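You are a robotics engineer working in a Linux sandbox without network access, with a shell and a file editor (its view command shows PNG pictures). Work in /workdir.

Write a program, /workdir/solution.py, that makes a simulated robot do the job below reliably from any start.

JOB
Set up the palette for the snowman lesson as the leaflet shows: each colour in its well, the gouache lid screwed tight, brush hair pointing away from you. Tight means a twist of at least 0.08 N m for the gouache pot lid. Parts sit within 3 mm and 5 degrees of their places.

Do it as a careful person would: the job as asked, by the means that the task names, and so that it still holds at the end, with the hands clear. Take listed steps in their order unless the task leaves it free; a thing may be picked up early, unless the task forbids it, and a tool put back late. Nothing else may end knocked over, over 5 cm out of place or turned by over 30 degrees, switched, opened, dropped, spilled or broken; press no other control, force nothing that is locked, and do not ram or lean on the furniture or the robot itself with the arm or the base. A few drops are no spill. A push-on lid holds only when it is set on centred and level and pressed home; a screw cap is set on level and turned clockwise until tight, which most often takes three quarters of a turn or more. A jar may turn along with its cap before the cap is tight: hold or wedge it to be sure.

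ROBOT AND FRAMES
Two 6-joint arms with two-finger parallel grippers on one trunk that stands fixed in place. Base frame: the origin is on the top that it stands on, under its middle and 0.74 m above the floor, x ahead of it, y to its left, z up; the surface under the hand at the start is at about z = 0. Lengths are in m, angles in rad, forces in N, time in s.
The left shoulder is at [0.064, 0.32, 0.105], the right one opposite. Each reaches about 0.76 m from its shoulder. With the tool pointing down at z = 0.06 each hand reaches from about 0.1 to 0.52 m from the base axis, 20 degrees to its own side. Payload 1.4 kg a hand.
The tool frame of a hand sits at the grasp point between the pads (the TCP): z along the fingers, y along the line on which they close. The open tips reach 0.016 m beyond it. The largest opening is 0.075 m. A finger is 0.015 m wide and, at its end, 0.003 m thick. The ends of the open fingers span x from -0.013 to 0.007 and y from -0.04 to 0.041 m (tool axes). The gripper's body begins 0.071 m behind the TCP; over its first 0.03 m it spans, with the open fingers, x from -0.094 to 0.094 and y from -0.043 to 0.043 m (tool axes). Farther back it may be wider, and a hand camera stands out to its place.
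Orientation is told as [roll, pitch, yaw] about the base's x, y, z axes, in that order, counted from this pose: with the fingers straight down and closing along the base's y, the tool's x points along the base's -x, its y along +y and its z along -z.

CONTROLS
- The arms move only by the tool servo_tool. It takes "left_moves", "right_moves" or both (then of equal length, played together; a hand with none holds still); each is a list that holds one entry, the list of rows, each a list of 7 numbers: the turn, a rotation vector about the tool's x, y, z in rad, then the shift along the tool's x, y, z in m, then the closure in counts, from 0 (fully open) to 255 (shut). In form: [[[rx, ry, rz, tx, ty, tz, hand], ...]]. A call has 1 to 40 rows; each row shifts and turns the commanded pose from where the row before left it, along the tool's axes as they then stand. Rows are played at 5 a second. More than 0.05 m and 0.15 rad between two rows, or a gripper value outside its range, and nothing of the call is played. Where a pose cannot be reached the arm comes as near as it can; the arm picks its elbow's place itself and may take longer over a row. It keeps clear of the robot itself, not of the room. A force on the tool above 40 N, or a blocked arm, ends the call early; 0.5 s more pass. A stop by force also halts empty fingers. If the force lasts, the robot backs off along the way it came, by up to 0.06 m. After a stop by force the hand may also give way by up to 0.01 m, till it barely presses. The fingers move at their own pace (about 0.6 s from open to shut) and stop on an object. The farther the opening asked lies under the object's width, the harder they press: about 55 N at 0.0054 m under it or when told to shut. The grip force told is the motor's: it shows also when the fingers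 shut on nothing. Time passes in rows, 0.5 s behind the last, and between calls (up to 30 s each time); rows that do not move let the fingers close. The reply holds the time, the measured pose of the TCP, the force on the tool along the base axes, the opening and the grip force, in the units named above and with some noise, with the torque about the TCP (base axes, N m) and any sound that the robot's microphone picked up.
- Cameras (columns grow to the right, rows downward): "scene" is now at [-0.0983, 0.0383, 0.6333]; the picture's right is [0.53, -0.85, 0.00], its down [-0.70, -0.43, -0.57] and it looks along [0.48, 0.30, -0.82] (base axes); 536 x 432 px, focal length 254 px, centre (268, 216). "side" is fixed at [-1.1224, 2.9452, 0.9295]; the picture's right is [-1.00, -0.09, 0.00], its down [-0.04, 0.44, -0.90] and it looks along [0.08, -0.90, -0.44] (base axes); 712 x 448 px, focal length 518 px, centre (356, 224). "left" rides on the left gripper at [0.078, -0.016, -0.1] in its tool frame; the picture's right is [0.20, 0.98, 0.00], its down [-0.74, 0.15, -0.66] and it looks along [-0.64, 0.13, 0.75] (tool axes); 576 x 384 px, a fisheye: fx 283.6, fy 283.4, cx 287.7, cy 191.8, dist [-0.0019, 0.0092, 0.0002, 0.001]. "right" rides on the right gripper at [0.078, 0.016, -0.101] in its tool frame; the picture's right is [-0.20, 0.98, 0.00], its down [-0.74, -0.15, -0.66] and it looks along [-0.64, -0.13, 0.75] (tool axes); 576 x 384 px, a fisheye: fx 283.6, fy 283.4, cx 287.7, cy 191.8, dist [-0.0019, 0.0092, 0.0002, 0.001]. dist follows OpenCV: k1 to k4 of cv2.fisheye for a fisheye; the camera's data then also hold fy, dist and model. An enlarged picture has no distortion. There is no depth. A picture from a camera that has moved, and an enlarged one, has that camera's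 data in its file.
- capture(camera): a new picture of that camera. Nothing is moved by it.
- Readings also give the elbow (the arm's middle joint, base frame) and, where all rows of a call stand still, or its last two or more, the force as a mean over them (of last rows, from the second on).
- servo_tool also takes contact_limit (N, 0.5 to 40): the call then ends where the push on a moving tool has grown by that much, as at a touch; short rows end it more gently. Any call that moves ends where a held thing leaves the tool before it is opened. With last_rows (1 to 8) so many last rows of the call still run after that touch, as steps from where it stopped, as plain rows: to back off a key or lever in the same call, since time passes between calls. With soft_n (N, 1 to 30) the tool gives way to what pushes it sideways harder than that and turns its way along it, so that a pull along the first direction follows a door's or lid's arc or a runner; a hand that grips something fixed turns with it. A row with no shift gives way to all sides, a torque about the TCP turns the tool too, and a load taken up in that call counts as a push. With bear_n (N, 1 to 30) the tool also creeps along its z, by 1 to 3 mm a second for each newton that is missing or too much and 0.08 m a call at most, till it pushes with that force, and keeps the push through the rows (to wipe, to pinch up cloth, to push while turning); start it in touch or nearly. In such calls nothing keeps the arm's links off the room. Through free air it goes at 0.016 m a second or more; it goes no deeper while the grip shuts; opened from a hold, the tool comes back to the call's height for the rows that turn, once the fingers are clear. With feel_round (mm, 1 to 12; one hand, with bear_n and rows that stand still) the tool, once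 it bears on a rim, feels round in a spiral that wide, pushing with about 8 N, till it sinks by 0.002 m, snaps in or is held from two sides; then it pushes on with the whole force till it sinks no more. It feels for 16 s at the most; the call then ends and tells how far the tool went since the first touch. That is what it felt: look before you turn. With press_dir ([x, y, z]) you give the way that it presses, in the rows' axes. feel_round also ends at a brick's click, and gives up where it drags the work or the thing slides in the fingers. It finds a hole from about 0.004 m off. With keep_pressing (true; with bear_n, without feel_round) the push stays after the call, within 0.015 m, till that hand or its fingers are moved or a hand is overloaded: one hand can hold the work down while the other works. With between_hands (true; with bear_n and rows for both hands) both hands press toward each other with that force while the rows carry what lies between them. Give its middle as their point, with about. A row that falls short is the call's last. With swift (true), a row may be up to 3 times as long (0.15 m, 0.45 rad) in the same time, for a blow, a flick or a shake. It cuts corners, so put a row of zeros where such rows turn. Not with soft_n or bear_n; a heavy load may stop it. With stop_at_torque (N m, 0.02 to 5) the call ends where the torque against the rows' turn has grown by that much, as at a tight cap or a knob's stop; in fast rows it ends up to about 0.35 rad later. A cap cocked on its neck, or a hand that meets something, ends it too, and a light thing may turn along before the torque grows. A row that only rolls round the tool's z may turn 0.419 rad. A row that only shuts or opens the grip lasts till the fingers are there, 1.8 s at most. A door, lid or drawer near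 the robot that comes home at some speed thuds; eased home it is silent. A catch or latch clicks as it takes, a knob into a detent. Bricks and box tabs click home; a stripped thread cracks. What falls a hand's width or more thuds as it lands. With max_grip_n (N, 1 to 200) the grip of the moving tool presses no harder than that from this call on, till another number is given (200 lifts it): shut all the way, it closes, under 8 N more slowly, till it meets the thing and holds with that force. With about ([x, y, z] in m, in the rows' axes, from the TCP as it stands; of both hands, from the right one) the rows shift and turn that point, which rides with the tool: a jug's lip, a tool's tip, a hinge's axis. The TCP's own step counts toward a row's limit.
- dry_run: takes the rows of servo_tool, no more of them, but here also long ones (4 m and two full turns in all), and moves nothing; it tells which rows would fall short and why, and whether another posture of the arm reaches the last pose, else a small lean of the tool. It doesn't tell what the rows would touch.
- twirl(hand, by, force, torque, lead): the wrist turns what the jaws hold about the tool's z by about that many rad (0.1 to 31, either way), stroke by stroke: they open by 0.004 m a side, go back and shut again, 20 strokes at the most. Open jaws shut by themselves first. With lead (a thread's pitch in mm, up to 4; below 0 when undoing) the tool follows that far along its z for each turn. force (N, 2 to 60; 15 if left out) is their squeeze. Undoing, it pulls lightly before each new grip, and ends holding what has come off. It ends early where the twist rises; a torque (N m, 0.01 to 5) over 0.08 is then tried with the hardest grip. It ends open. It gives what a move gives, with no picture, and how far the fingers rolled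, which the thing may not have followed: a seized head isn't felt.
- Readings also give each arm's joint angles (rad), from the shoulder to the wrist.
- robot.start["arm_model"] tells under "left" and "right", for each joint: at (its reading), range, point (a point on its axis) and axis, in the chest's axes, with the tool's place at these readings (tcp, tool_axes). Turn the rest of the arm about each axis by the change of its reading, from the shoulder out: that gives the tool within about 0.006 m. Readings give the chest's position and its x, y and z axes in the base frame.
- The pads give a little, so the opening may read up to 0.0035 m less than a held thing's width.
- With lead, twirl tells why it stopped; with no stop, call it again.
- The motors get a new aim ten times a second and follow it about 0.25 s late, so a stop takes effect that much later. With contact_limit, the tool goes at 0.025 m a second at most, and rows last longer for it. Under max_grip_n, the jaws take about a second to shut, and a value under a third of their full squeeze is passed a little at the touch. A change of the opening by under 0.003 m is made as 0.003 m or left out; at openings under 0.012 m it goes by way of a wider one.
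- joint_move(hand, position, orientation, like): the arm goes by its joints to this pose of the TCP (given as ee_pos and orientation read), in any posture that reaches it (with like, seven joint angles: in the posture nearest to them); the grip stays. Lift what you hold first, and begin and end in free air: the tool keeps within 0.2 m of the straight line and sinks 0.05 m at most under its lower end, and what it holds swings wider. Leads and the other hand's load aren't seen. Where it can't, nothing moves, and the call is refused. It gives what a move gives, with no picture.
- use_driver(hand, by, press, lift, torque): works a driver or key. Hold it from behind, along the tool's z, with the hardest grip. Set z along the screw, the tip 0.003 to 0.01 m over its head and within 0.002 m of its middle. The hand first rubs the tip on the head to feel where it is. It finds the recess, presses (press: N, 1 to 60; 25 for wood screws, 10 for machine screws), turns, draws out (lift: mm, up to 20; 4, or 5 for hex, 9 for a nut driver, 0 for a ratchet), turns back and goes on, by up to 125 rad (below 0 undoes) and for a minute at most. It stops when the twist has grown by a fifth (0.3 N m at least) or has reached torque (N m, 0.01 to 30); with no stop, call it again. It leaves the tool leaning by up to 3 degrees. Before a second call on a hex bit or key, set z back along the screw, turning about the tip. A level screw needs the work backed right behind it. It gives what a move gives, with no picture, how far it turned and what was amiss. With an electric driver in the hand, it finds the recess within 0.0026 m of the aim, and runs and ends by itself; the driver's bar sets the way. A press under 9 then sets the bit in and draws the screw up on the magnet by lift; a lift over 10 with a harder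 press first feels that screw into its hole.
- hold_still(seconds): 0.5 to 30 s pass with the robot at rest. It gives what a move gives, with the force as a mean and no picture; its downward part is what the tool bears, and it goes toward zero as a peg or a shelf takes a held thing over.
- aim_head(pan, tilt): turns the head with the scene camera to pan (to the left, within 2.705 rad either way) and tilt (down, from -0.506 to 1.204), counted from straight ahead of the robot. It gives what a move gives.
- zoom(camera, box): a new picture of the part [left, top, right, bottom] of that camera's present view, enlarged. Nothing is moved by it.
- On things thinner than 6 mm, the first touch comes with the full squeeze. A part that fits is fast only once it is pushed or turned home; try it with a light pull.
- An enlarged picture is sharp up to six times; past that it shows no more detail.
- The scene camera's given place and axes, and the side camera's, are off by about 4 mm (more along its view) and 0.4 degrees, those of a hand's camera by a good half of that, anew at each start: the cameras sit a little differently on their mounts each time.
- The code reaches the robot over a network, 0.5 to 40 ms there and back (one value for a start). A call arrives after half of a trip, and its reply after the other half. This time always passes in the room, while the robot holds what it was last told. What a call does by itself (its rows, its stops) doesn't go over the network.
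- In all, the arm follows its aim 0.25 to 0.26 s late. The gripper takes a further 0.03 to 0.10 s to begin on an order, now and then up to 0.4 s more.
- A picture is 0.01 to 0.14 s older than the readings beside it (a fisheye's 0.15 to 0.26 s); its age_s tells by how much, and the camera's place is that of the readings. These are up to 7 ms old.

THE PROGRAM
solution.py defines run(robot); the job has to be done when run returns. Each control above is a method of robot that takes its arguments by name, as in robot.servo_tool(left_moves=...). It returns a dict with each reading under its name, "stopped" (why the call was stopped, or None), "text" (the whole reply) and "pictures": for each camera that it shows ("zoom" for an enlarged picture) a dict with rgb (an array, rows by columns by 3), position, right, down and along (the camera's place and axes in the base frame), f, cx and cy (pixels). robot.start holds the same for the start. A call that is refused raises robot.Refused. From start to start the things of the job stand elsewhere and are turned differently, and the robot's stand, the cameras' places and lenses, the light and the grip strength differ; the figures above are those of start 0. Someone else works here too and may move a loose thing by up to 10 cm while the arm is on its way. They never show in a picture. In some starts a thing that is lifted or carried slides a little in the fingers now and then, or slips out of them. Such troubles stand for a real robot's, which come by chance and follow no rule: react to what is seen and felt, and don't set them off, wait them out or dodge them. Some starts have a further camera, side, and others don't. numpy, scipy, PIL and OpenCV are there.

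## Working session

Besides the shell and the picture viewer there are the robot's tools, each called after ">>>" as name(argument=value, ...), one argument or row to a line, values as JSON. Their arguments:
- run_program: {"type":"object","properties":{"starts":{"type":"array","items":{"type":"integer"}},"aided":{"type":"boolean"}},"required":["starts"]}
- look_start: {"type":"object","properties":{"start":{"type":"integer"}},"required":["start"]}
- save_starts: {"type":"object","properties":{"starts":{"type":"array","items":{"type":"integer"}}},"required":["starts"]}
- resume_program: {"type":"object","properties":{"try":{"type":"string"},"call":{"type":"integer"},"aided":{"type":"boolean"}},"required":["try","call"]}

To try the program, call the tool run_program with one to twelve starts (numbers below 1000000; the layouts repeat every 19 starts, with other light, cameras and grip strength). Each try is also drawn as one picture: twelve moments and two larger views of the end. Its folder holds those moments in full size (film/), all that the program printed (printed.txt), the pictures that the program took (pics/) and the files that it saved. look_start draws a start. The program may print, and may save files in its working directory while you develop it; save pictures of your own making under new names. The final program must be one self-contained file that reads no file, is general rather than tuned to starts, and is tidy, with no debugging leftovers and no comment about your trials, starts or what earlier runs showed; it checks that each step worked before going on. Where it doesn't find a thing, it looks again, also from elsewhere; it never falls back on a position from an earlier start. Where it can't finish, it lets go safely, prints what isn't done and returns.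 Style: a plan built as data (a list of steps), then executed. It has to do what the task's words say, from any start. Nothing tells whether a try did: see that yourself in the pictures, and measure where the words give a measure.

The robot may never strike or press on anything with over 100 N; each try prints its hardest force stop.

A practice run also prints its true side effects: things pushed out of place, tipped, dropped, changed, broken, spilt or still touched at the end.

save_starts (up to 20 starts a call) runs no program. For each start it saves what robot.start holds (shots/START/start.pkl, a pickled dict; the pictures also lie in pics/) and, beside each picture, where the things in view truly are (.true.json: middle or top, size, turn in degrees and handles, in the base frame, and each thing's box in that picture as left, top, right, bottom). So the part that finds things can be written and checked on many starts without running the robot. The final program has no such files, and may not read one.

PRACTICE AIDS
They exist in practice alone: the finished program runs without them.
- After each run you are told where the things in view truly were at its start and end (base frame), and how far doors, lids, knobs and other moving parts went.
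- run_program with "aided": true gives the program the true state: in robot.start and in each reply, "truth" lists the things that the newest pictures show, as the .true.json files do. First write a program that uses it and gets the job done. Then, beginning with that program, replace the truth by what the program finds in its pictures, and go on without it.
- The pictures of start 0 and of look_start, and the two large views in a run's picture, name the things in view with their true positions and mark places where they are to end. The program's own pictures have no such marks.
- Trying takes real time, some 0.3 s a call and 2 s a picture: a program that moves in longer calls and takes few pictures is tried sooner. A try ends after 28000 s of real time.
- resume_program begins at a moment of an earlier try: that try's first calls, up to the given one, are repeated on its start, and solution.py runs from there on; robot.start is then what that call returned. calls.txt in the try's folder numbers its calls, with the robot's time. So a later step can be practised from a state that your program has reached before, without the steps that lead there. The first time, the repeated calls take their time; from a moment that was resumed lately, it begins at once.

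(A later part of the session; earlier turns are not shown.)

```bash
cd /workdir && cat src/a_geometry.py src/b_vision.py
```

```text
"""Sets up the watercolour palette as the leaflet shows.

The head camera surveys the desk; the hand cameras then fit edge models of the
palette and of each part, which steers every grasp and every insertion.
Poses are 4 x 4 matrices in the base frame, lengths are in m, angles in rad.
"""
import contextlib
import copy
import functools
import itertools
from collections import namedtuple

import cv2
import numpy as np
from numpy.lib.stride_tricks import sliding_window_view
from numpy.linalg import inv, norm
from scipy.optimize import least_squares, linear_sum_assignment
from scipy.spatial.transform import Rotation

# ---------------------------------------------------------------- geometry

X, Y, Z = np.eye(3)
FINGERS_DOWN = np.diag([-1.0, 1.0, -1.0])
MM = 0.001
DEG = np.pi / 180


class Trouble(Exception):
    """A step did not work out; it uses up this many of the step's attempts."""

    def __init__(self, words, attempts=1):
        super().__init__(words)
        self.attempts = attempts


def rot(vector):
    return cv2.Rodrigues(np.asarray(vector, float))[0]


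def rotvec(matrix):
    return Rotation.from_matrix(matrix[:3, :3]).as_rotvec()


def grid(*axes):
    return np.stack(np.meshgrid(*axes, indexing="ij"), -1).reshape(-1, len(axes))


def pose(position=(0, 0, 0), matrix=np.eye(3)):
    result = np.eye(4)
    result[:3, :3], result[:3, 3] = matrix, position
    return result


def turned(vector):
    return pose(matrix=rot(vector))


def twist(six):
    return pose(six[:3], rot(six[3:]))


def untwist(frame):
    return np.r_[frame[:3, 3], rotvec(frame)]


def apply(frame, points):
    return np.asarray(points, float) @ frame[:3, :3].T + frame[:3, 3]


def raised(frame, height):
    return pose(height * Z) @ frame


def wrap(angle):
    return (angle + np.pi) % (2 * np.pi) - np.pi


def unit(vectors):
    return vectors / (norm(vectors, axis=-1, keepdims=True) + 1e-12)


def tilt_of(frame):
    return np.arccos(np.clip(frame[2, 2], -1, 1))


def yaw_of(frame):
    return np.arctan2(frame[1, 0] - frame[0, 1], frame[0, 0] + frame[1, 1])


def gap(first, second):
    """Distance and angle between two poses."""
    return norm(first[:3, 3] - second[:3, 3]), norm(rotvec(first[:3, :3].T @ second[:3, :3]))


def between(first, second, share):
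    turn = rotvec(first[:3, :3].T @ second[:3, :3])
    return pose(first[:3, 3] + share * (second[:3, 3] - first[:3, 3]), first[:3, :3] @ rot(share * turn))


def rigid(columns):
    left, _, right = np.linalg.svd(np.array(columns, float).T)
    return left @ right


# ------------------------------------------------------------------ pictures

BORDER = 120
UNSEEN = 80


def sample(image, pixels):
    flat = pixels.reshape(-1, pixels.shape[-2], 2).astype(np.float32)
    values = cv2.remap(image, flat[..., 0], flat[..., 1], cv2.INTER_LINEAR, borderMode=cv2.BORDER_REPLICATE)
    return values.reshape(pixels.shape[:-1] + image.shape[2:])


class View:
    """A picture with its camera; frame is the camera's pose."""

    def __init__(self, picture):
        self.rgb = picture["rgb"]
        self.image = cv2.GaussianBlur(self.rgb.astype(np.float32), (0, 0), 0.7)
        self.size = np.array(self.rgb.shape[1::-1])
        self.focal = np.array([picture["f"], picture.get("fy", picture["f"])])
        self.centre = np.array([picture["cx"], picture["cy"]])
        self.dist = np.array(picture["dist"]) if picture.get("model") == "fisheye" else None
        self.frame = pose(picture["position"], rigid([picture["right"], picture["down"], picture["along"]]))
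        self.hidden = np.zeros(self.rgb.shape[:2], np.uint8)
        self.spread = {}
        self.white = None

    def bend(self, angle):
        return np.polyval([*self.dist[::-1], 1], angle * angle)

    def pixels(self, local):
        if self.dist is None:
            return local[..., :2] / np.maximum(local[..., 2:], 1e-3) * self.focal + self.centre
        radius = norm(local[..., :2], axis=-1, keepdims=True) + 1e-12
        angle = np.minimum(np.arctan2(radius, local[..., 2:]), 1.6)
        return local[..., :2] * (angle * self.bend(angle) / radius) * self.focal + self.centre

    def project(self, points):
        return self.pixels(apply(inv(self.frame), points))

    def on_level(self, pixels, height):
        """Where the rays through these pixels meet a level plane."""
        flat = (np.asarray(pixels, float) - self.centre) / self.focal
        radius = norm(flat, axis=-1, keepdims=True) + 1e-12
        angle = np.arctan(radius) if self.dist is None else radius / self.bend(radius / self.bend(radius))
        rays = np.concatenate([flat / radius * np.sin(angle), np.cos(angle)], -1) @ self.frame[:3, :3].T
        return self.frame[:3, 3] + rays * (height - self.frame[2, 3]) / np.minimum(rays[..., 2:], -0.02)

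    def shows(self, pixels):
        inside = ((pixels > 4) & (pixels < self.size - 5)).all(-1)
        if self.dist is not None:
            inside &= norm((pixels - self.centre) / self.focal, axis=-1) < 1.0
        index = np.clip(pixels, 0, self.size - 1).astype(int)
        return inside & (self.hidden[index[..., 1], index[..., 0]] == 0)

    def scale(self, point):
        """Pixels for each metre at this point."""
        local = apply(inv(self.frame), point)
        return self.focal[0] / max(local[2] if self.dist is None else norm(local), 0.03)

    def box(self, point, radius, aspect):
        """The part of the picture round this point, for an enlargement."""
        half = np.minimum(radius * self.scale(point) * np.array([aspect, 1]), self.size / 2 - 1)
        middle = np.clip(self.project(point), half, self.size - 1 - half)
        return [int(value) for value in (*(middle - half), *(middle + half))]

    def outline(self, points):
        return cv2.convexHull(np.clip(self.project(points), -2000, 2000).astype(np.int32))

    def hide(self, points, rim=5):
        """Marks what lies behind the hull of these points as not seen."""
        hull = self.outline(points)
        cv2.fillConvexPoly(self.hidden, hull, 1)
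        cv2.polylines(self.hidden, [hull], True, 1, rim)

    def without(self, hulls):
        """The same picture with these hulls hidden as well."""
        view = copy.copy(self)
        view.hidden = self.hidden.copy()
        for points in hulls:
            if apply(inv(self.frame), points)[:, 2].min() > 0.01:
                view.hide(points)
        return view

    def edge_maps(self, reach):
        """Edge strength for 16 directions and then for 8 unsigned ones, spread over some pixels."""
        if reach not in self.spread:
            image = cv2.GaussianBlur(self.image, (0, 0), 0.7)
            level = image.mean(2, keepdims=True) + 30
            across, along = (cv2.Sobel(image, -1, *order, scale=0.25) / level for order in ((1, 0), (0, 1)))
            maps = np.zeros((24,) + image.shape[:2], np.float32)
            whole = norm(across, axis=2) ** 2 + norm(along, axis=2) ** 2 + 1e-6
            for k in range(8):
                slope = -across * np.float32(np.cos(k * np.pi / 8)) - along * np.float32(np.sin(k * np.pi / 8))
                power = norm(slope, axis=2) ** 2
                maps[16 + k] = np.clip(np.sqrt(power / 3) / 0.06 - 0.15, 0, 1) * (power / whole) ** 4
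                falling = slope.sum(2) > 0
                maps[k], maps[k + 8] = maps[16 + k] * falling, maps[16 + k] * ~falling
            disc = cv2.getStructuringElement(cv2.MORPH_ELLIPSE, (2 * reach + 1,) * 2)
            maps = np.stack([cv2.GaussianBlur(cv2.dilate(m, disc), (0, 0), 0.4 * reach)
                             for m in (255 * maps).astype(np.uint8)])
            maps[:, self.hidden > 0] = UNSEEN
            self.spread[reach] = np.pad(maps, ((0, 0), (BORDER, BORDER), (BORDER, BORDER)), constant_values=UNSEEN)
        return self.spread[reach]


# -------------------------------------------------------------- edge fitting
# An edge model is an array of samples, each of four vectors: the point, the
# edge's direction, the way to its darker side (zero if either side may be the
# darker one) and the normal of the face that it lies on (zero if always seen).

NOWHERE = np.zeros(3)
Fit = namedtuple("Fit", "frame score seen covariance")


def line(start, end, dark=NOWHERE, face=NOWHERE, step=2.5 * MM):
    start, end = np.array(start, float), np.array(end, float)
    count = max(2, int(norm(end - start) / step))
    shares = (np.arange(count)[:, None] + 0.5) / count
    return np.stack(np.broadcast_arrays(start + shares * (end - start), unit(end - start), dark, face), 1)


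def rectangle(centre, first, second, outward, face=NOWHERE, corner=0.0, step=2.5 * MM):
    """A rectangle with these half sides; outward is 1 if it is darker outside, -1 if inside."""
    sides = []
    for half, other in ((first, second), (-first, second), (second, first), (-second, first)):
        run = other - corner * unit(other)
        sides.append(line(centre + half - run, centre + half + run, outward * unit(half), face, step))
    return np.concatenate(sides)


def circle(centre, radius, outward, face=NOWHERE, count=36):
    angles = np.arange(count)[:, None] * 2 * np.pi / count
    spokes = np.cos(angles) * X + np.sin(angles) * Y
    return np.stack(np.broadcast_arrays(centre + radius * spokes, np.cross(Z, spokes), outward * spokes, face), 1)


def cylinder_sides(eye, radius, bottom, top, outward):
    """The outline of an upright cylinder's wall as seen from the eye, with its foot."""
    distance = norm(eye[:2])
    foot = circle(bottom * Z, radius, outward)
    foot[:, 3] = unit(foot[:, 0] * [1, 1, 0])
    parts = [foot]
    if distance > 1.05 * radius:
        for sign in (1, -1):
            spoke = rot(sign * np.arccos(radius / distance) * Z) @ (eye * [1, 1, 0] / distance)
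            parts.append(line(radius * spoke + bottom * Z, radius * spoke + top * Z, outward * spoke))
    return np.concatenate(parts)


def facing(edges, eye):
    slant = (unit(eye - edges[:, 0]) * edges[:, 3]).sum(1)
    return edges[(slant > 0.2) | ~edges[:, 3].any(1)]


def imaged(view, model, frame):
    """The samples that face the camera, their pixels and their image normals, which point to the dark side."""
    local = inv(view.frame) @ frame
    eye = -local[:3, 3] @ local[:3, :3]
    edges = facing(model(eye), eye)
    points = apply(local, edges[:, 0])
    pixels = view.pixels(points)
    run, dark = (view.pixels(points + 1e-4 * edges[:, k] @ local[:3, :3].T) - pixels for k in (1, 2))
    normals = unit(run)[:, ::-1] * [-1, 1]
    normals[(normals * dark).sum(1) < 0] *= -1
    pixels[points[:, 2] < 0.02] = -1e4
    return edges, pixels, normals


def find_edges(view, edges, pixels, normals, reach):
    """Each sample's offset along its normal to a clear edge nearby, and that edge's strength."""
    steps = np.arange(-reach - 1.5, reach + 1.6, 0.5)
    spots = pixels[:, None] + steps[:, None] * normals[:, None]
    sideways = normals[:, None, ::-1] * [-1, 1]
    profile = sum(sample(view.image, spots + k * sideways) for k in (-1.5, 0, 1.5)) / 3
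    drop = profile[:, :-4] - profile[:, 4:]
    strength = np.sqrt((drop ** 2).mean(2))
    allowed = (drop.sum(2) > 0) | ~edges[:, 2].any(1)[:, None]
    before, here, after = strength[:, :-2], strength[:, 1:-1], strength[:, 2:]
    contrast = here / (profile[:, 3:-3].mean(2) + 30)
    peaks = (here >= before) & (here > after) & allowed[:, 1:-1] & (contrast > 0.018)
    rating = peaks * np.sqrt(np.minimum(contrast, 0.15)) * np.exp(-0.5 * (steps[3:-3] / (0.6 * reach)) ** 2)
    best = np.arange(len(pixels)), rating.argmax(1)
    shift = 0.25 * (before[best] - after[best]) / np.minimum(before[best] - 2 * here[best] + after[best], -1e-9)
    found = rating[best] > 0
    return (steps[3:-3][best[1]] + shift) * found, contrast[best] * found


def refine(views, model, frame, prior, spread, reaches=(6, 4, 3, 2, 2)):
    """Moves the model onto the pictures' edges; spread is the prior's doubt along and about its own axes."""
    stiffness = 1 / np.asarray(spread) ** 2
    for reach in reaches:
        targets, seen = [], 0.0
        for view in views:
            edges, pixels, normals = imaged(view, model, frame)
            shown = view.shows(pixels)
            edges, pixels, normals = edges[shown], pixels[shown], normals[shown]
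            if len(edges) > 5:
                seen = max(seen, shown.mean())
                offsets, contrast = find_edges(view, edges, pixels, normals, reach)
                targets.append((view, edges[:, 0], pixels + offsets[:, None] * normals, normals, contrast))
        if not targets:
            return Fit(frame, 0.0, 0.0, np.diag(1 / stiffness))
        trust = np.minimum(np.concatenate([target[4] for target in targets]) / 0.06, 1)

        def misses(trial):
            return np.concatenate([((view.project(apply(trial, points)) - aims) * normals).sum(1)
                                   for view, points, aims, normals, _ in targets])

        miss = misses(frame)
        slopes = np.stack([(misses(frame @ twist(1e-5 * axis)) - miss) / 1e-5 for axis in np.eye(6)], 1)
        change, away = np.zeros(6), untwist(inv(prior) @ frame)
        for width in (0.6 * reach, 0.4 * reach, 0.3 * reach):
            weights = trust / (1 + ((miss + slopes @ change) / width) ** 2) ** 2 / (2 * width) ** 2
            information = slopes.T @ (slopes * weights[:, None]) + np.diag(stiffness)
            change = -np.linalg.solve(information, slopes.T @ (weights * miss) + stiffness * away)
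        frame = frame @ twist(change)
    agreement = trust * np.exp(-0.5 * (misses(frame) / 0.8) ** 2)
    return Fit(frame, agreement.mean(), seen, inv(information))


def scan(view, model, frames, radius, peaks=1):
    """Slides the model, in each of these poses, over the picture; gives scores and poses, the best first."""
    scale = view.scale(frames[0][:3, 3])
    reach = int(np.clip(round(1.2 * MM * scale), 2, 5))
    span = min(int(radius * scale / reach) + 1, (BORDER - 30) // reach)
    windows = sliding_window_view(view.edge_maps(reach), (2 * span * reach + 1,) * 2, (1, 2))[..., ::reach, ::reach]
    matches = []
    for frame in frames:
        edges, pixels, normals = imaged(view, model, frame)
        some = slice(None, None, 1 + len(edges) // 100)
        bins = np.round(np.arctan2(normals[some, 1], normals[some, 0]) * 8 / np.pi).astype(int) % 16
        bins = np.where(edges[some, 2].any(1), bins, 16 + bins % 8)
        corners = np.round(pixels[some]).astype(int) + BORDER - span * reach
        inside = ((corners >= 0) & (corners < windows.shape[2:0:-1])).all(1)
        if inside.sum() < 10:
            continue
        total = windows[bins[inside], corners[inside, 1], corners[inside, 0]].sum(0, dtype=np.float32)
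        scores = (total + UNSEEN * (~inside).sum()) / (255 * len(inside))
        for _ in range(peaks):
            row, column = np.unravel_index(scores.argmax(), scores.shape)
            pixel = view.project(frame[:3, 3]) + reach * (np.array([column, row]) - span)
            matches.append((scores[row, column], pose(view.on_level(pixel, frame[2, 3]), frame[:3, :3])))
            cv2.circle(scores, (int(column), int(row)), int(0.02 * scale / reach), 0, -1)
    return sorted(matches, key=lambda match: -match[0])
```

```bash
cd /workdir && cat src/c_shapes.py src/d_arm.py
```

```text
# -------------------------------------------------------------------- shapes
# The palette's frame lies in the middle of its top face, x away from the robot.
# A part's frame lies in the middle of its underside.

BOARD_TOP, PALETTE_TOP, WELL_DEPTH, POST_TOP = 0.009, 0.023, 0.009, 0.023
BRUSH_AXIS, POT_SHOULDER, POT_NECK = 0.02, 0.0305, 0.0139
LID_RADIUS, LID_HEIGHT, HANDLE_RADIUS = 0.0172, 0.0135, 0.0054
PALETTE_HALF = np.array([0.1, 0.195])
PAN_WELLS = ([(x, 0.085) for x in (0.072, 0.024, -0.024, -0.072)]
             + [(x, y) for x in (0.072, -0.072) for y in (0.030, -0.014, -0.058, -0.102)])
DISH_WELL, POT_WELL, DIPPER_WELL = (0, -0.036), (-0.055, -0.157), (0.050, -0.157)
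SIDES = (X, Y, -X, -Y)

PALETTE_EDGES = np.concatenate(
    [rectangle(NOWHERE, PALETTE_HALF[0] * X, PALETTE_HALF[1] * Y, 1, step=5 * MM),
     rectangle(np.r_[DISH_WELL, 0], 0.0288 * X, 0.0758 * Y, -1, corner=2 * MM, step=4 * MM),
     rectangle(np.r_[POT_WELL, 0], 0.0188 * X, 0.0188 * Y, -1, corner=2 * MM, step=3 * MM),
     circle(np.r_[DIPPER_WELL, 0], 0.0258, -1, count=48)]
    + [rectangle(np.r_[well, 0], 0.0178 * X, 0.0178 * Y, -1, corner=2 * MM, step=3.5 * MM) for well in PAN_WELLS])


def palette_edges(eye):
    return PALETTE_EDGES


def near_sides(eye, half):
    return tuple(bool(eye @ side > abs(side[:2]) @ half) for side in SIDES)


def along(side, offset, height, length, dark, face=NOWHERE):
    """A level edge on one side of a box."""
    middle, run = offset * side + height * Z, length * np.cross(Z, side)
    return line(middle - run, middle + run, dark, face)


def label(side, offset, half_width, bottom, top):
    return rectangle(offset * side + (bottom + top) / 2 * Z, half_width * np.cross(Z, side), (top - bottom) / 2 * Z,
                     -1, side, 1 * MM)


@functools.lru_cache(None)
def pan_aspect(nears, open_side, underside):
    parts = []
    for side, near in zip(SIDES, nears):
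        if near:
            parts.append(label(side, 0.017, 0.0137, 0.0081, 0.0199))
        if near != underside:
            parts.append(along(side, 0.0161, 0, 0.013, side, side * near))
        if open_side:
            parts.append(along(side, 0.0157, 0.022, 0.013, -side))
        if near != open_side:
            parts.append(along(side, 0.017, 0.022, 0.013, NOWHERE))
    return np.concatenate(parts)


def pan_edges(eye):
    return pan_aspect(near_sides(eye, (0.016, 0.016)), bool(eye[2] - 0.022 > 0.15 * norm(eye)), bool(eye[2] < 0))


@functools.lru_cache(None)
def pot_aspect(nears):
    parts = []
    for side, near in zip(SIDES, nears):
        if near:
            parts += [label(side, 0.018, 0.0158, 0.0027, 0.025), along(side, 0.0175, 0, 0.014, side, side)]
        else:
            parts.append(along(side, 0.018, 0.0296, 0.014, NOWHERE))
    return np.concatenate(parts)


def pot_edges(eye):
    nears, towards = near_sides(eye, (0.019, 0.019)), unit(eye * [1, 1, 0])
    far_rim, near_rim = circle(0.0454 * Z, 0.0133, 0), circle(0.045 * Z, POT_NECK, 0)
    parts = [pot_aspect(nears), far_rim[far_rim[:, 0] @ towards < 0], near_rim[near_rim[:, 0] @ towards > 0],
             cylinder_sides(eye, POT_NECK, 0.035, 0.044, 0)[36:]]
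    for k in range(4):
        if nears[k] != nears[k - 1]:
            core = 0.0154 * (SIDES[k] + SIDES[k - 1])
            across = np.cross(Z, unit((eye - core) * [1, 1, 0]))
            corner = core + 0.0026 * across * np.sign(across @ core)
            parts.append(line(corner + 0.003 * Z, corner + 0.027 * Z))
    edges = np.concatenate(parts)
    points, sight = edges[:, 0], eye - edges[:, 0]
    passing = [points + sight * (level - points[:, 2:]) / (sight[:, 2:] + 1e-9) for level in (0.036, 0.04, 0.043, 0.046)]
    behind_neck = (norm(np.array(passing)[..., :2], axis=2) < POT_NECK + 0.7 * MM).any(0) & (points[:, 2] < 0.033)
    return edges[~behind_neck]


def lid_edges(eye):
    top, face = circle(LID_HEIGHT * Z, LID_RADIUS, -1, count=48), circle(LID_HEIGHT * Z, LID_RADIUS - 0.5 * MM, 0)
    towards = unit(eye * [1, 1, 0])
    return np.concatenate([cylinder_sides(eye, LID_RADIUS, 0, LID_HEIGHT, -1), top[top[:, 0] @ towards < 0.002],
                           face[face[:, 0] @ towards > 0.004]])


def dipper_edges(eye):
    return np.concatenate([circle(0.0457 * Z, 0.022, -1, count=48), circle(0.0459 * Z, 0.025, 0, count=48),
                           cylinder_sides(eye, 0.025, 0, 0.044, 0)])


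# Straight stretches of the outlines of the splashes in the dish, each with the paint to its left.
DISH_FLOOR, DISH_RIM = 0.0043, 0.0207
SPLASHES = MM * np.array([
    (-38.3, 10.2, -48.4, 6.2), (-49.4, 4.8, -48.4, 0.9), (-47.7, -3.6, -47.6, -9.7), (-34.2, -10, -24.2, -12.2),
    (-20.5, -9.2, -14.7, -5), (-17.7, 6.5, -24, 10.7), (2.7, 13, -2.9, 11.3), (9.1, 9.9, 4, 12.4), (1.6, 5.5, 8.5, 8.4),
    (-3.8, 8.2, -0.5, 5.6), (13.8, 3.8, 10.2, -1.6), (45.5, 3.9, 40.3, 8.7), (42.5, -8.7, 44.8, -1.4),
    (30.4, -13.4, 35.6, -10.6), (16, -9.5, 20.8, -12.9), (10.8, -15.6, 13.9, -12.5), (5.8, -4.9, 4.6, -10)])
SPLASH_EDGES = np.concatenate([line((x0, y0, DISH_FLOOR), (x1, y1, DISH_FLOOR), unit(np.array([y0 - y1, x1 - x0, 0])),
                                    step=1.1 * MM) for x0, y0, x1, y1 in SPLASHES])


@functools.lru_cache(None)
def dish_aspect(nears, afar):
    parts = []
    for side, near, (offset, length) in zip(SIDES, nears, ((0.0749, 0.021), (0.0278, 0.066)) * 2):
        parts.append(along(side, offset - 0.0026, DISH_RIM, length, -side * (not (near and afar))))
        if afar or not near:
            parts.append(along(side, offset, DISH_RIM, length, side))
        if near:
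            parts.append(along(side, offset - 0.0008, 0, length, side * afar, side))
    return np.concatenate(parts)


def dish_edges(eye):
    floor = SPLASH_EDGES[:, 0]
    at_rim = floor + (eye - floor) * (DISH_RIM - DISH_FLOOR) / max(eye[2] - DISH_FLOOR, MM)
    return np.concatenate([dish_aspect(near_sides(eye, (0.06, 0.03)), bool(norm(eye) > 0.35)),
                           SPLASH_EDGES[(np.abs(at_rim[:, :2]) < (0.071, 0.024)).all(1)]])


@functools.lru_cache(None)
def wash_brush_aspect(nears):
    end = 0.001 if nears[2] else 0.0085
    parts = [line([-0.0996, -0.005, end], [-0.0996, 0.005, end], X * nears[2], step=0.8 * MM)]
    parts += [line([x, -0.013, 0.009], [x, 0.013, 0.009], dark) for x, dark in ((0.0603, NOWHERE), (0.0703, -X))]
    for side, near in ((1, nears[1]), (-1, nears[3])):
        corners = np.array([[-0.097, 0.007], [0.006, 0.007], [0.036, 0.015], [0.06, 0.015]]) * [1, side]
        corners = np.c_[corners, [0.0005 if near else 0.0085] * 4]
        parts += [line(start, end, step=step * MM) for start, end, step in zip(corners, corners[1:], (5, 2.5, 4))]
    return np.concatenate(parts)


def wash_brush_edges(eye):
    return wash_brush_aspect(near_sides(eye, (0.1, 0.007)))


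def round_brush_edges(eye):
    axis = HANDLE_RADIUS * Z
    towards = unit((eye - axis) * [0, 1, 1])
    across = np.cross(X, towards)
    parts = []
    for side in (across, -across):
        for start, end, step in (((-0.095, 0.0027), (-0.072, HANDLE_RADIUS), 2.5),
                                 ((-0.072, HANDLE_RADIUS), (0.038, HANDLE_RADIUS), 6),
                                 ((0.069, 0.0049), (0.079, 0.005), 3), ((0.084, 0.0041), (0.094, 0.0008), 2.5)):
            parts.append(line(*(x * X + axis + radius * side for x, radius in (start, end)), step=step * MM))
    end = (-0.0955, 0.0027, NOWHERE) if eye[0] > -0.0955 else (-0.0955, -0.0027, X)
    for x, radius, dark in (end, (0.039, HANDLE_RADIUS, -X), (0.0668, 0.0048, X)):
        middle = x * X + axis + 0.93 * radius * towards
        parts.append(line(middle - 0.55 * radius * across, middle + 0.55 * radius * across, dark, step=abs(radius) / 8))
    return np.concatenate(parts)


# half: half length and half width. rounding: the corners' radius. period: the least turn after which it looks the
# same (0: any). pinch: where the pads take it. width: what lies between them. swatch: points that show its colour.
Kind = namedtuple("Kind", "edges half height rounding period pinch width swatch")
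SPOTS = grid(*[np.linspace(-0.009, 0.009, 5)] * 2, (0,))
PAN_RIM = rectangle(0.022 * Z, 0.0163 * X, 0.0163 * Y, 0, corner=3 * MM)[:, 0]
PAN = Kind(pan_edges, (0.017, 0.017), 0.022, 0.003, np.pi / 2, 0.0195 * Z, 0.034, SPOTS + 0.02 * Z)
POT = Kind(pot_edges, (0.018, 0.018), 0.046, 0.003, np.pi / 2, 0.024 * Z, 0.036, 0.8 * SPOTS + 0.046 * Z)
LID = Kind(lid_edges, (LID_RADIUS,) * 2, LID_HEIGHT, LID_RADIUS, 0, 0.011 * Z, 2 * LID_RADIUS, SPOTS + LID_HEIGHT * Z)
DIPPER = Kind(dipper_edges, (0.025, 0.025), 0.046, 0.025, 0, 0.036 * Z, 0.05, SPOTS + 0.046 * Z)
DISH = Kind(dish_edges, (0.075, 0.028), 0.021, 0.006, 2 * np.pi, 0.0195 * Z, 0.056, SPOTS + [-0.028, 0, 0.003])
WASH_BRUSH = Kind(wash_brush_edges, (0.1, 0.015), 0.009, 0.005, 2 * np.pi, np.array([-0.033, 0, 0.0075]), 0.014,
                  SPOTS * [4, 0.3, 0] + 0.009 * Z)
ROUND_BRUSH = Kind(round_brush_edges, (0.096, HANDLE_RADIUS), 2 * HANDLE_RADIUS, 0.005, 2 * np.pi,
                   np.array([-0.033, 0, 0.0085]), 2 * HANDLE_RADIUS, SPOTS * [4, 0.1, 0] + [-0.05, 0, HANDLE_RADIUS])


def middle_of(kind, frame):
    return apply(frame, kind.height / 2 * Z)


# ---------------------------------------------------------------------- arms

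JOINTS = [0, 1, 3, 4, 5, 6]
WIDEST = 0.075
FINGER_OUTLINE = MM * np.array([[-42.3, 0, -36], [-6.6, 0, 14.9], [6.5, 0, 14.8], [6.5, 2.6, 14.8],
                                [8.1, 6.4, -14.2], [8.3, 19, -45]])
FINGER_SECTIONS = MM * np.array([[15, -7, 7, 2.6], [-14, -27, 8, 6.4], [-45, -49, 9, 19], [-62, -88, 10, 24]])
# The balls (x, y beyond the pad, z, radius) that the robot keeps clear of its own body, going by its readings.
FINGER_BALLS = MM * np.array([[9, 4, 9, 12], [-16, 3, -2, 16], [-41, 1, -44, 29], [1, 9, -30, 18], [-75, 5, -66, 35],
                              [-3, 15, -63, 24]])
CAMERA_BALL = MM * np.array([81, -20, -114, 28])
ARM_DOUBT = np.r_[DEG * np.array([0.7, 0.7, 0.7, 4, 2.5, 3, 0.7, 0.7]), MM * np.array([6, 5, 1.5])]
REFERENCE = (0.34, 0, 0.13)
SCATTER = np.repeat([1.2 * MM, 0.4 * DEG], 3)


def finger_edges(opening):
    parts = []
    for side in (1, -1):
        corners = (FINGER_OUTLINE + opening / 2 * Y) * [1, side, 1]
        darks = (side * Y, side * Y - 0.3 * Z, -Z, -side * Y, -side * Y)
        for start, end, dark, step in zip(corners, corners[1:], darks, (2.5, 1.2, 1, 2, 2)):
            parts.append(line(start, end, dark, step=step * MM))
    edges = np.concatenate(parts)
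    return lambda eye: edges


@functools.lru_cache(64)
def finger_points(opening, side):
    """Points on one finger; a section gives its level, its back, its front and its thickness."""
    levels = MM * np.array([15, 10, 5, 0, -7, -14, -25, -35, -45, -62])
    back, front, thick = (np.interp(-levels, -FINGER_SECTIONS[:, 0], FINGER_SECTIONS[:, k]) for k in (1, 2, 3))
    return np.array([[x, side * (opening / 2 + y), level] for level, start, end, outer in zip(levels, back, front, thick)
                     for x in np.linspace(start, end, 4) for y in (0, outer)])


HAND_BODY = np.concatenate([grid(np.linspace(-0.094, 0.008, 5), (-0.044, 0, 0.044), (-0.071, -0.1, -0.13)),
                            grid((0.04, 0.065, 0.094), (-0.032, 0, 0.032), (-0.088, -0.13)),
                            grid((0.112,), (-0.032, 0, 0.032), (-0.105, -0.13))])


class Chain:
    """Forward and inverse kinematics of one arm."""

    def __init__(self, start, side):
        model = start["arm_model"][side]
        chest = pose(start["chest position"], rigid(start["chest axes"]))
        self.rest, self.limits = np.array(model["at"])[JOINTS], np.array(model["range"])[JOINTS]
        self.points = apply(chest, np.array(model["point"])[JOINTS])
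        self.axes = unit(np.array(model["axis"])[JOINTS] @ chest[:3, :3].T)
        self.tool = chest @ pose(model["tcp"], rigid(model["tool_axes"]))
        self.base = self.points[0] * [1, 1, 0]
        self.heading = np.arctan2(-self.axes[1, 0], self.axes[1, 1])
        outward = rot(self.heading * Z) @ X
        wrist = self.points[5] + self.axes[5] * ((self.points[4] - self.points[5]) @ self.axes[5])
        planar = [complex(point[2], (point - self.base) @ outward) for point in (*self.points[1:4], wrist)]
        self.shoulder, self.links = planar[0], np.diff(planar)
        self.wrist = apply(inv(self.tool), wrist)
        self.signs = np.sign([self.axes[0, 2], 1, 1, 1, self.axes[4] @ outward, self.axes[5] @ self.tool[:3, 2]])
        self.wrist_rest = self.wrist_angles(self.tool, self.heading)

    @staticmethod
    def wrist_angles(frame, heading):
        across, closing, along = (rot(-heading * Z) @ frame[:3, :3]).T
        pitch = np.arctan2(along[0], along[2])
        hinge = np.array([np.cos(pitch), 0, -np.sin(pitch)])
        return np.array([pitch, np.arcsin(np.clip(along[1], -1, 1)), np.arctan2(-hinge @ closing, hinge @ across)])

    def motions(self, joints):
        """How each link has moved from its rest pose."""
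        turns = [rot(axis * change) for axis, change in zip(self.axes, joints - self.rest)]
        return list(itertools.accumulate((pose(point - turn @ point, turn) for point, turn in zip(self.points, turns)),
                                         np.matmul))

    def forward(self, joints):
        return self.motions(joints)[-1] @ self.tool

    def skeleton(self, joints):
        """Shoulder, elbow, end of the forearm and wrist."""
        motions = self.motions(joints)
        return np.array([apply(motions[k], self.points[k]) for k in (1, 2, 3)]
                        + [apply(motions[-1] @ self.tool, self.wrist)])

    def inverse(self, frame):
        wrist = apply(frame, self.wrist) - self.base
        heading = np.arctan2(wrist[1], wrist[0])
        angles = self.wrist_angles(frame, heading)
        span = complex(wrist[2], norm(wrist[:2])) - abs(self.links[2]) * np.exp(1j * angles[0]) - self.shoulder
        upper, lower = np.abs(self.links[:2])
        cosine = (abs(span) ** 2 - upper ** 2 - lower ** 2) / (2 * upper * lower)
        if abs(cosine) > 1:
            return None
        bend = np.arccos(cosine)
        rise = np.angle(span) - np.arctan2(lower * np.sin(bend), upper + lower * cosine)
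        angles -= self.wrist_rest
        pitches = [0, rise - np.angle(self.links[0]), rise + bend - np.angle(self.links[1]), angles[0]]
        joints = self.rest + self.signs * np.r_[heading - self.heading, np.diff(pitches), angles[1:]]
        middle = self.limits.mean(1)
        return middle + wrap(joints - middle)


class Arm:
    """One arm with its camera. It takes and gives true poses; the readings' errors are learned on the way."""

    def __init__(self, robot, side):
        self.robot, self.side = robot, side
        self.sign = 1 if side == "left" else -1
        self.chain = Chain(robot.start, side)
        self.reference = self.chain.inverse(pose(self.chain.base + REFERENCE, FINGERS_DOWN))
        self.errors, self.footing = np.zeros(len(ARM_DOUBT)), np.eye(4)
        self.sightings = []
        self.closure = 0
        self.load = None
        self.hold = None
        self.mishaps = 0
        self.note(robot.start)
        self.aim = self.reading
        self.lens = View(robot.start["pictures"][side])
        self.stated_mount = inv(self.reading) @ self.lens.frame
        self.mount_error = np.eye(4)
        self.white = None

    def note(self, reply):
        turn = Rotation.from_euler("xyz", reply[self.side + "_orientation"]).as_matrix()
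        self.reading = pose(reply[self.side + "_ee_pos"], turn @ FINGERS_DOWN)
        self.opening = reply[self.side + "_width"]
        self.reply = reply
        self.joints = self.chain.inverse(self.reading)
        if self.joints is None:
            self.joints = np.array(reply[self.side + "_joint angles"])[JOINTS]

    def footing_for(self, errors):
        """The errors are the joints' offsets, the base's tilt, and the tool's offset in the reference posture."""
        tilt = turned([*errors[6:8], 0])
        tool = tilt @ self.chain.forward(self.reference + errors[:6])
        return pose(self.chain.base + REFERENCE + errors[8:] - tool[:3, 3]) @ tilt

    def forward(self, joints):
        return self.footing @ self.chain.forward(joints + self.errors[:6])

    def possible_tools(self):
        """The true poses that the tool may have while the wrist's offsets are not known."""
        for offsets in DEG * grid(range(-9, 10, 3), (-4, 0, 4), range(-6, 7, 3)):
            errors = np.r_[NOWHERE, offsets, np.zeros(5)]
            yield self.footing_for(errors) @ self.chain.forward(self.joints + errors[:6])

    @property
    def tool(self):
        return self.forward(self.joints)

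    def solve(self, frame, margin=0.04):
        """The joint readings at which the tool truly has this pose, or None."""
        joints = self.chain.inverse(inv(self.footing) @ frame)
        if joints is None:
            return None
        joints = joints - self.errors[:6]
        low, high = self.chain.limits.T
        inside = (joints > low + margin) & (joints < high - margin)
        return joints if inside.all() and joints[2] > 6 * margin else None

    def learn(self, seen, covariance, palette):
        """Fits the errors to all poses in which the hand has seen the palette."""
        lever = np.zeros((6, 6))
        lever[:3, :3] = lever[3:, 3:] = seen[:3, :3]
        lever[:3, 3:] = np.cross(seen[:3, 3], seen[:3, :3].T).T
        doubt = lever @ covariance @ lever.T + np.diag(np.repeat([1 * MM, 0.3 * DEG], 3) ** 2)
        self.sightings.append((self.joints, palette @ inv(seen), np.linalg.cholesky(inv(doubt)).T))

        def misses(errors):
            footing = self.footing_for(errors)
            return np.concatenate([errors / ARM_DOUBT]
                                  + [weight @ untwist(inv(footing @ self.chain.forward(joints + errors[:6])) @ tool)
                                     for joints, tool, weight in self.sightings])

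        self.errors = least_squares(misses, self.errors, x_scale=ARM_DOUBT, loss="soft_l1", f_scale=2, max_nfev=8).x
        self.footing = self.footing_for(self.errors)

    def rows(self, path):
        aims = [self.aim] + [self.chain.forward(joints) for joints in path]
        steps = [untwist(inv(first) @ second) for first, second in zip(aims, aims[1:])]
        return [[*map(float, step[3:]), *map(float, step[:3]), self.closure] for step in steps]

    def play(self, rows, **options):
        """Plays rows; gives why they ended early, or None."""
        for first in range(0, len(rows), 40):
            batch = rows[first:first + 40]
            self.note(self.robot.servo_tool(**{self.side + "_moves": [batch]}, **options))
            reason = self.reply["stopped"] or ("out of reach" if "out of reach" in self.reply["text"] else None)
            if reason:
                self.aim = self.reading
                return reason
            for row in batch:
                self.aim = self.aim @ twist(np.r_[row[3:6], row[:3]])
        return None

    def still(self, count):
        return [[0] * 6 + [self.closure]] * count

    def paced(self, path, speed):
        """Cuts a path of joint angles into rows that speed up and slow down gently."""
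        start = self.chain.inverse(self.aim)
        path = np.array([self.joints if start is None else start] + list(path))
        frames = [self.chain.forward(joints) for joints in path]
        lengths = [max(shift / 0.042, turn / 0.125, np.abs(change).max() / 0.2) + 1e-6
                   for (shift, turn), change in zip(map(gap, frames, frames[1:]), np.diff(path, axis=0))]
        marks = np.r_[0, np.cumsum(lengths)] / speed
        for count in itertools.count(1):
            pace = np.minimum(0.4 * np.minimum(np.arange(count), np.arange(count)[::-1]) + 0.4, 1)
            if pace.sum() >= marks[-1]:
                stops = np.cumsum(pace) * marks[-1] / pace.sum()
                return self.rows(np.stack([np.interp(stops, marks, column) for column in path.T], 1))

    def follow(self, path, speed=1.0, **options):
        """Goes along a path. A steady lag is allowed for from then on; the scatter of single moves is averaged."""
        reason = self.play(self.paced(path, speed) + self.still(1), **options)
        lag = untwist(inv(self.aim) @ self.reading)
        self.aim = self.aim @ twist(lag - 0.65 * np.clip(lag, -SCATTER, SCATTER))
        return reason

    def straight(self, *frames, start=None):
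        """Joint angles along straight lines through these poses, or None."""
        path = []
        for first, second in zip((self.tool if start is None else start,) + frames, frames):
            shift, turn = gap(first, second)
            count = 1 + int(max(shift / 0.012, turn / 0.08))
            path += [self.solve(between(first, second, (k + 1) / count), 0.005) for k in range(count)]
        return None if any(joints is None for joints in path) else path

    def slide(self, *frames, speed=0.5, **options):
        path = self.straight(*frames)
        if path is None:
            raise Trouble("the %s arm does not reach there" % self.side)
        return self.follow(path, speed, **options)

    def open_to(self, opening):
        self.closure = int(round(255 * np.clip(1 - opening / WIDEST, 0, 1)))

    def body(self, joints, opening):
        """Points on the fingers, the hand and the arm, and the room that each needs."""
        fingers = np.concatenate([finger_points(opening, side) for side in (1, -1)])
        bones = self.chain.skeleton(joints) + self.errors[8:]
        links = np.concatenate([np.linspace(bones[1], bones[2], 7), np.linspace(bones[2], bones[3], 3)])
        room = np.r_[np.interp(-fingers[:, 2], (0, 0.06), (0, 0.004)), [0.008] * len(HAND_BODY), [0.055] * len(links)]
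        return np.concatenate([apply(self.forward(joints), np.concatenate([fingers, HAND_BODY])), links]), room

    def from_upper_arm(self, joints, points):
        """How far these points of the hand keep from the middle of the upper arm."""
        shoulder, elbow = self.chain.skeleton(joints)[:2]
        offsets, bone = apply(self.chain.forward(joints), points) - shoulder, unit(elbow - shoulder)
        return norm(offsets - np.maximum(offsets @ bone, 0)[:, None] * bone, axis=1)

    def from_guard(self, joints, opening, guard):
        """How far the hand keeps from where the robot would refuse to take it."""
        balls = np.vstack([(FINGER_BALLS + [0, opening / 2, 0, 0]) * [1, side, 1, 1] for side in (1, -1)]
                          + [CAMERA_BALL * [1, self.sign, 1, 1]])
        centres, radii = balls[:, :3], balls[:, 3]
        return min(guard.clearance(apply(self.chain.forward(joints), centres), radii),
                   (self.from_upper_arm(joints, centres) - radii).min() - 0.035)

    def balls(self):
        """The arm as it stands, roughly, as centres and radii."""
        bones = self.chain.skeleton(self.joints)
        chain = np.concatenate([[self.chain.base + 0.04 * Z], np.linspace(bones[0], bones[1], 7),
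                                np.linspace(bones[1], bones[2], 7)[1:], bones[3:]])
        hand = apply(self.tool, [[-0.044, 0, -0.1], [-0.044, 0, -0.06], [0, 0, -0.015], [0.08, 0, -0.11]])
        return list(zip([*chain, *hand], [0.035] * 7 + [0.05] * 8 + [0.06, 0.07, 0.04, 0.035]))

    def mounted(self, picture):
        view = View(picture)
        view.frame = self.tool @ self.mount_error @ inv(self.reading) @ view.frame
        view.white = self.white
        return view

    def look(self, target=None, radius=None):
        """A picture in which the hand itself counts as not seen."""
        view = self.picture(target, radius)
        for side in (1, -1):
            view.hide(apply(self.tool, finger_points(self.opening, side)))
        view.hide(apply(self.tool, grid((-0.094, 0.012), (-0.06, 0.06), (-0.062, -0.08))))
        return view

    def picture(self, target=None, radius=None):
        """A picture from the hand's camera; enlarged round the target, if there is one."""
        if target is not None:
            self.lens.frame = self.tool @ self.mount_error @ self.stated_mount
            return self.mounted(self.robot.zoom(camera=self.side, box=self.lens.box(target, radius, 1))["pictures"]["zoom"])
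        return self.mounted(self.robot.capture(camera=self.side)["pictures"][self.side])

    def find_fingers(self):
        """Finds how the camera sits on its mount from where it sees the open fingers."""
        views, model = [self.picture(), self.picture(self.tool[:3, 3], 0.055)], finger_edges(self.opening)
        doubt = [3 * MM] * 3 + [0.25 * DEG] * 3
        starts = [refine(views[:1], model, self.tool @ pose(shift * self.stated_mount[:3, 2]), self.tool, doubt,
                         (12, 8, 5, 3, 2)) for shift in (-4 * MM, 0, 4 * MM)]
        fit = refine(views, model, max(starts, key=lambda fit: fit.score).frame, self.tool, doubt, (4, 3, 2, 2))
        if fit.score > 0.5:
            self.mount_error = inv(fit.frame) @ self.tool @ self.mount_error
        return fit.score > 0.5
```

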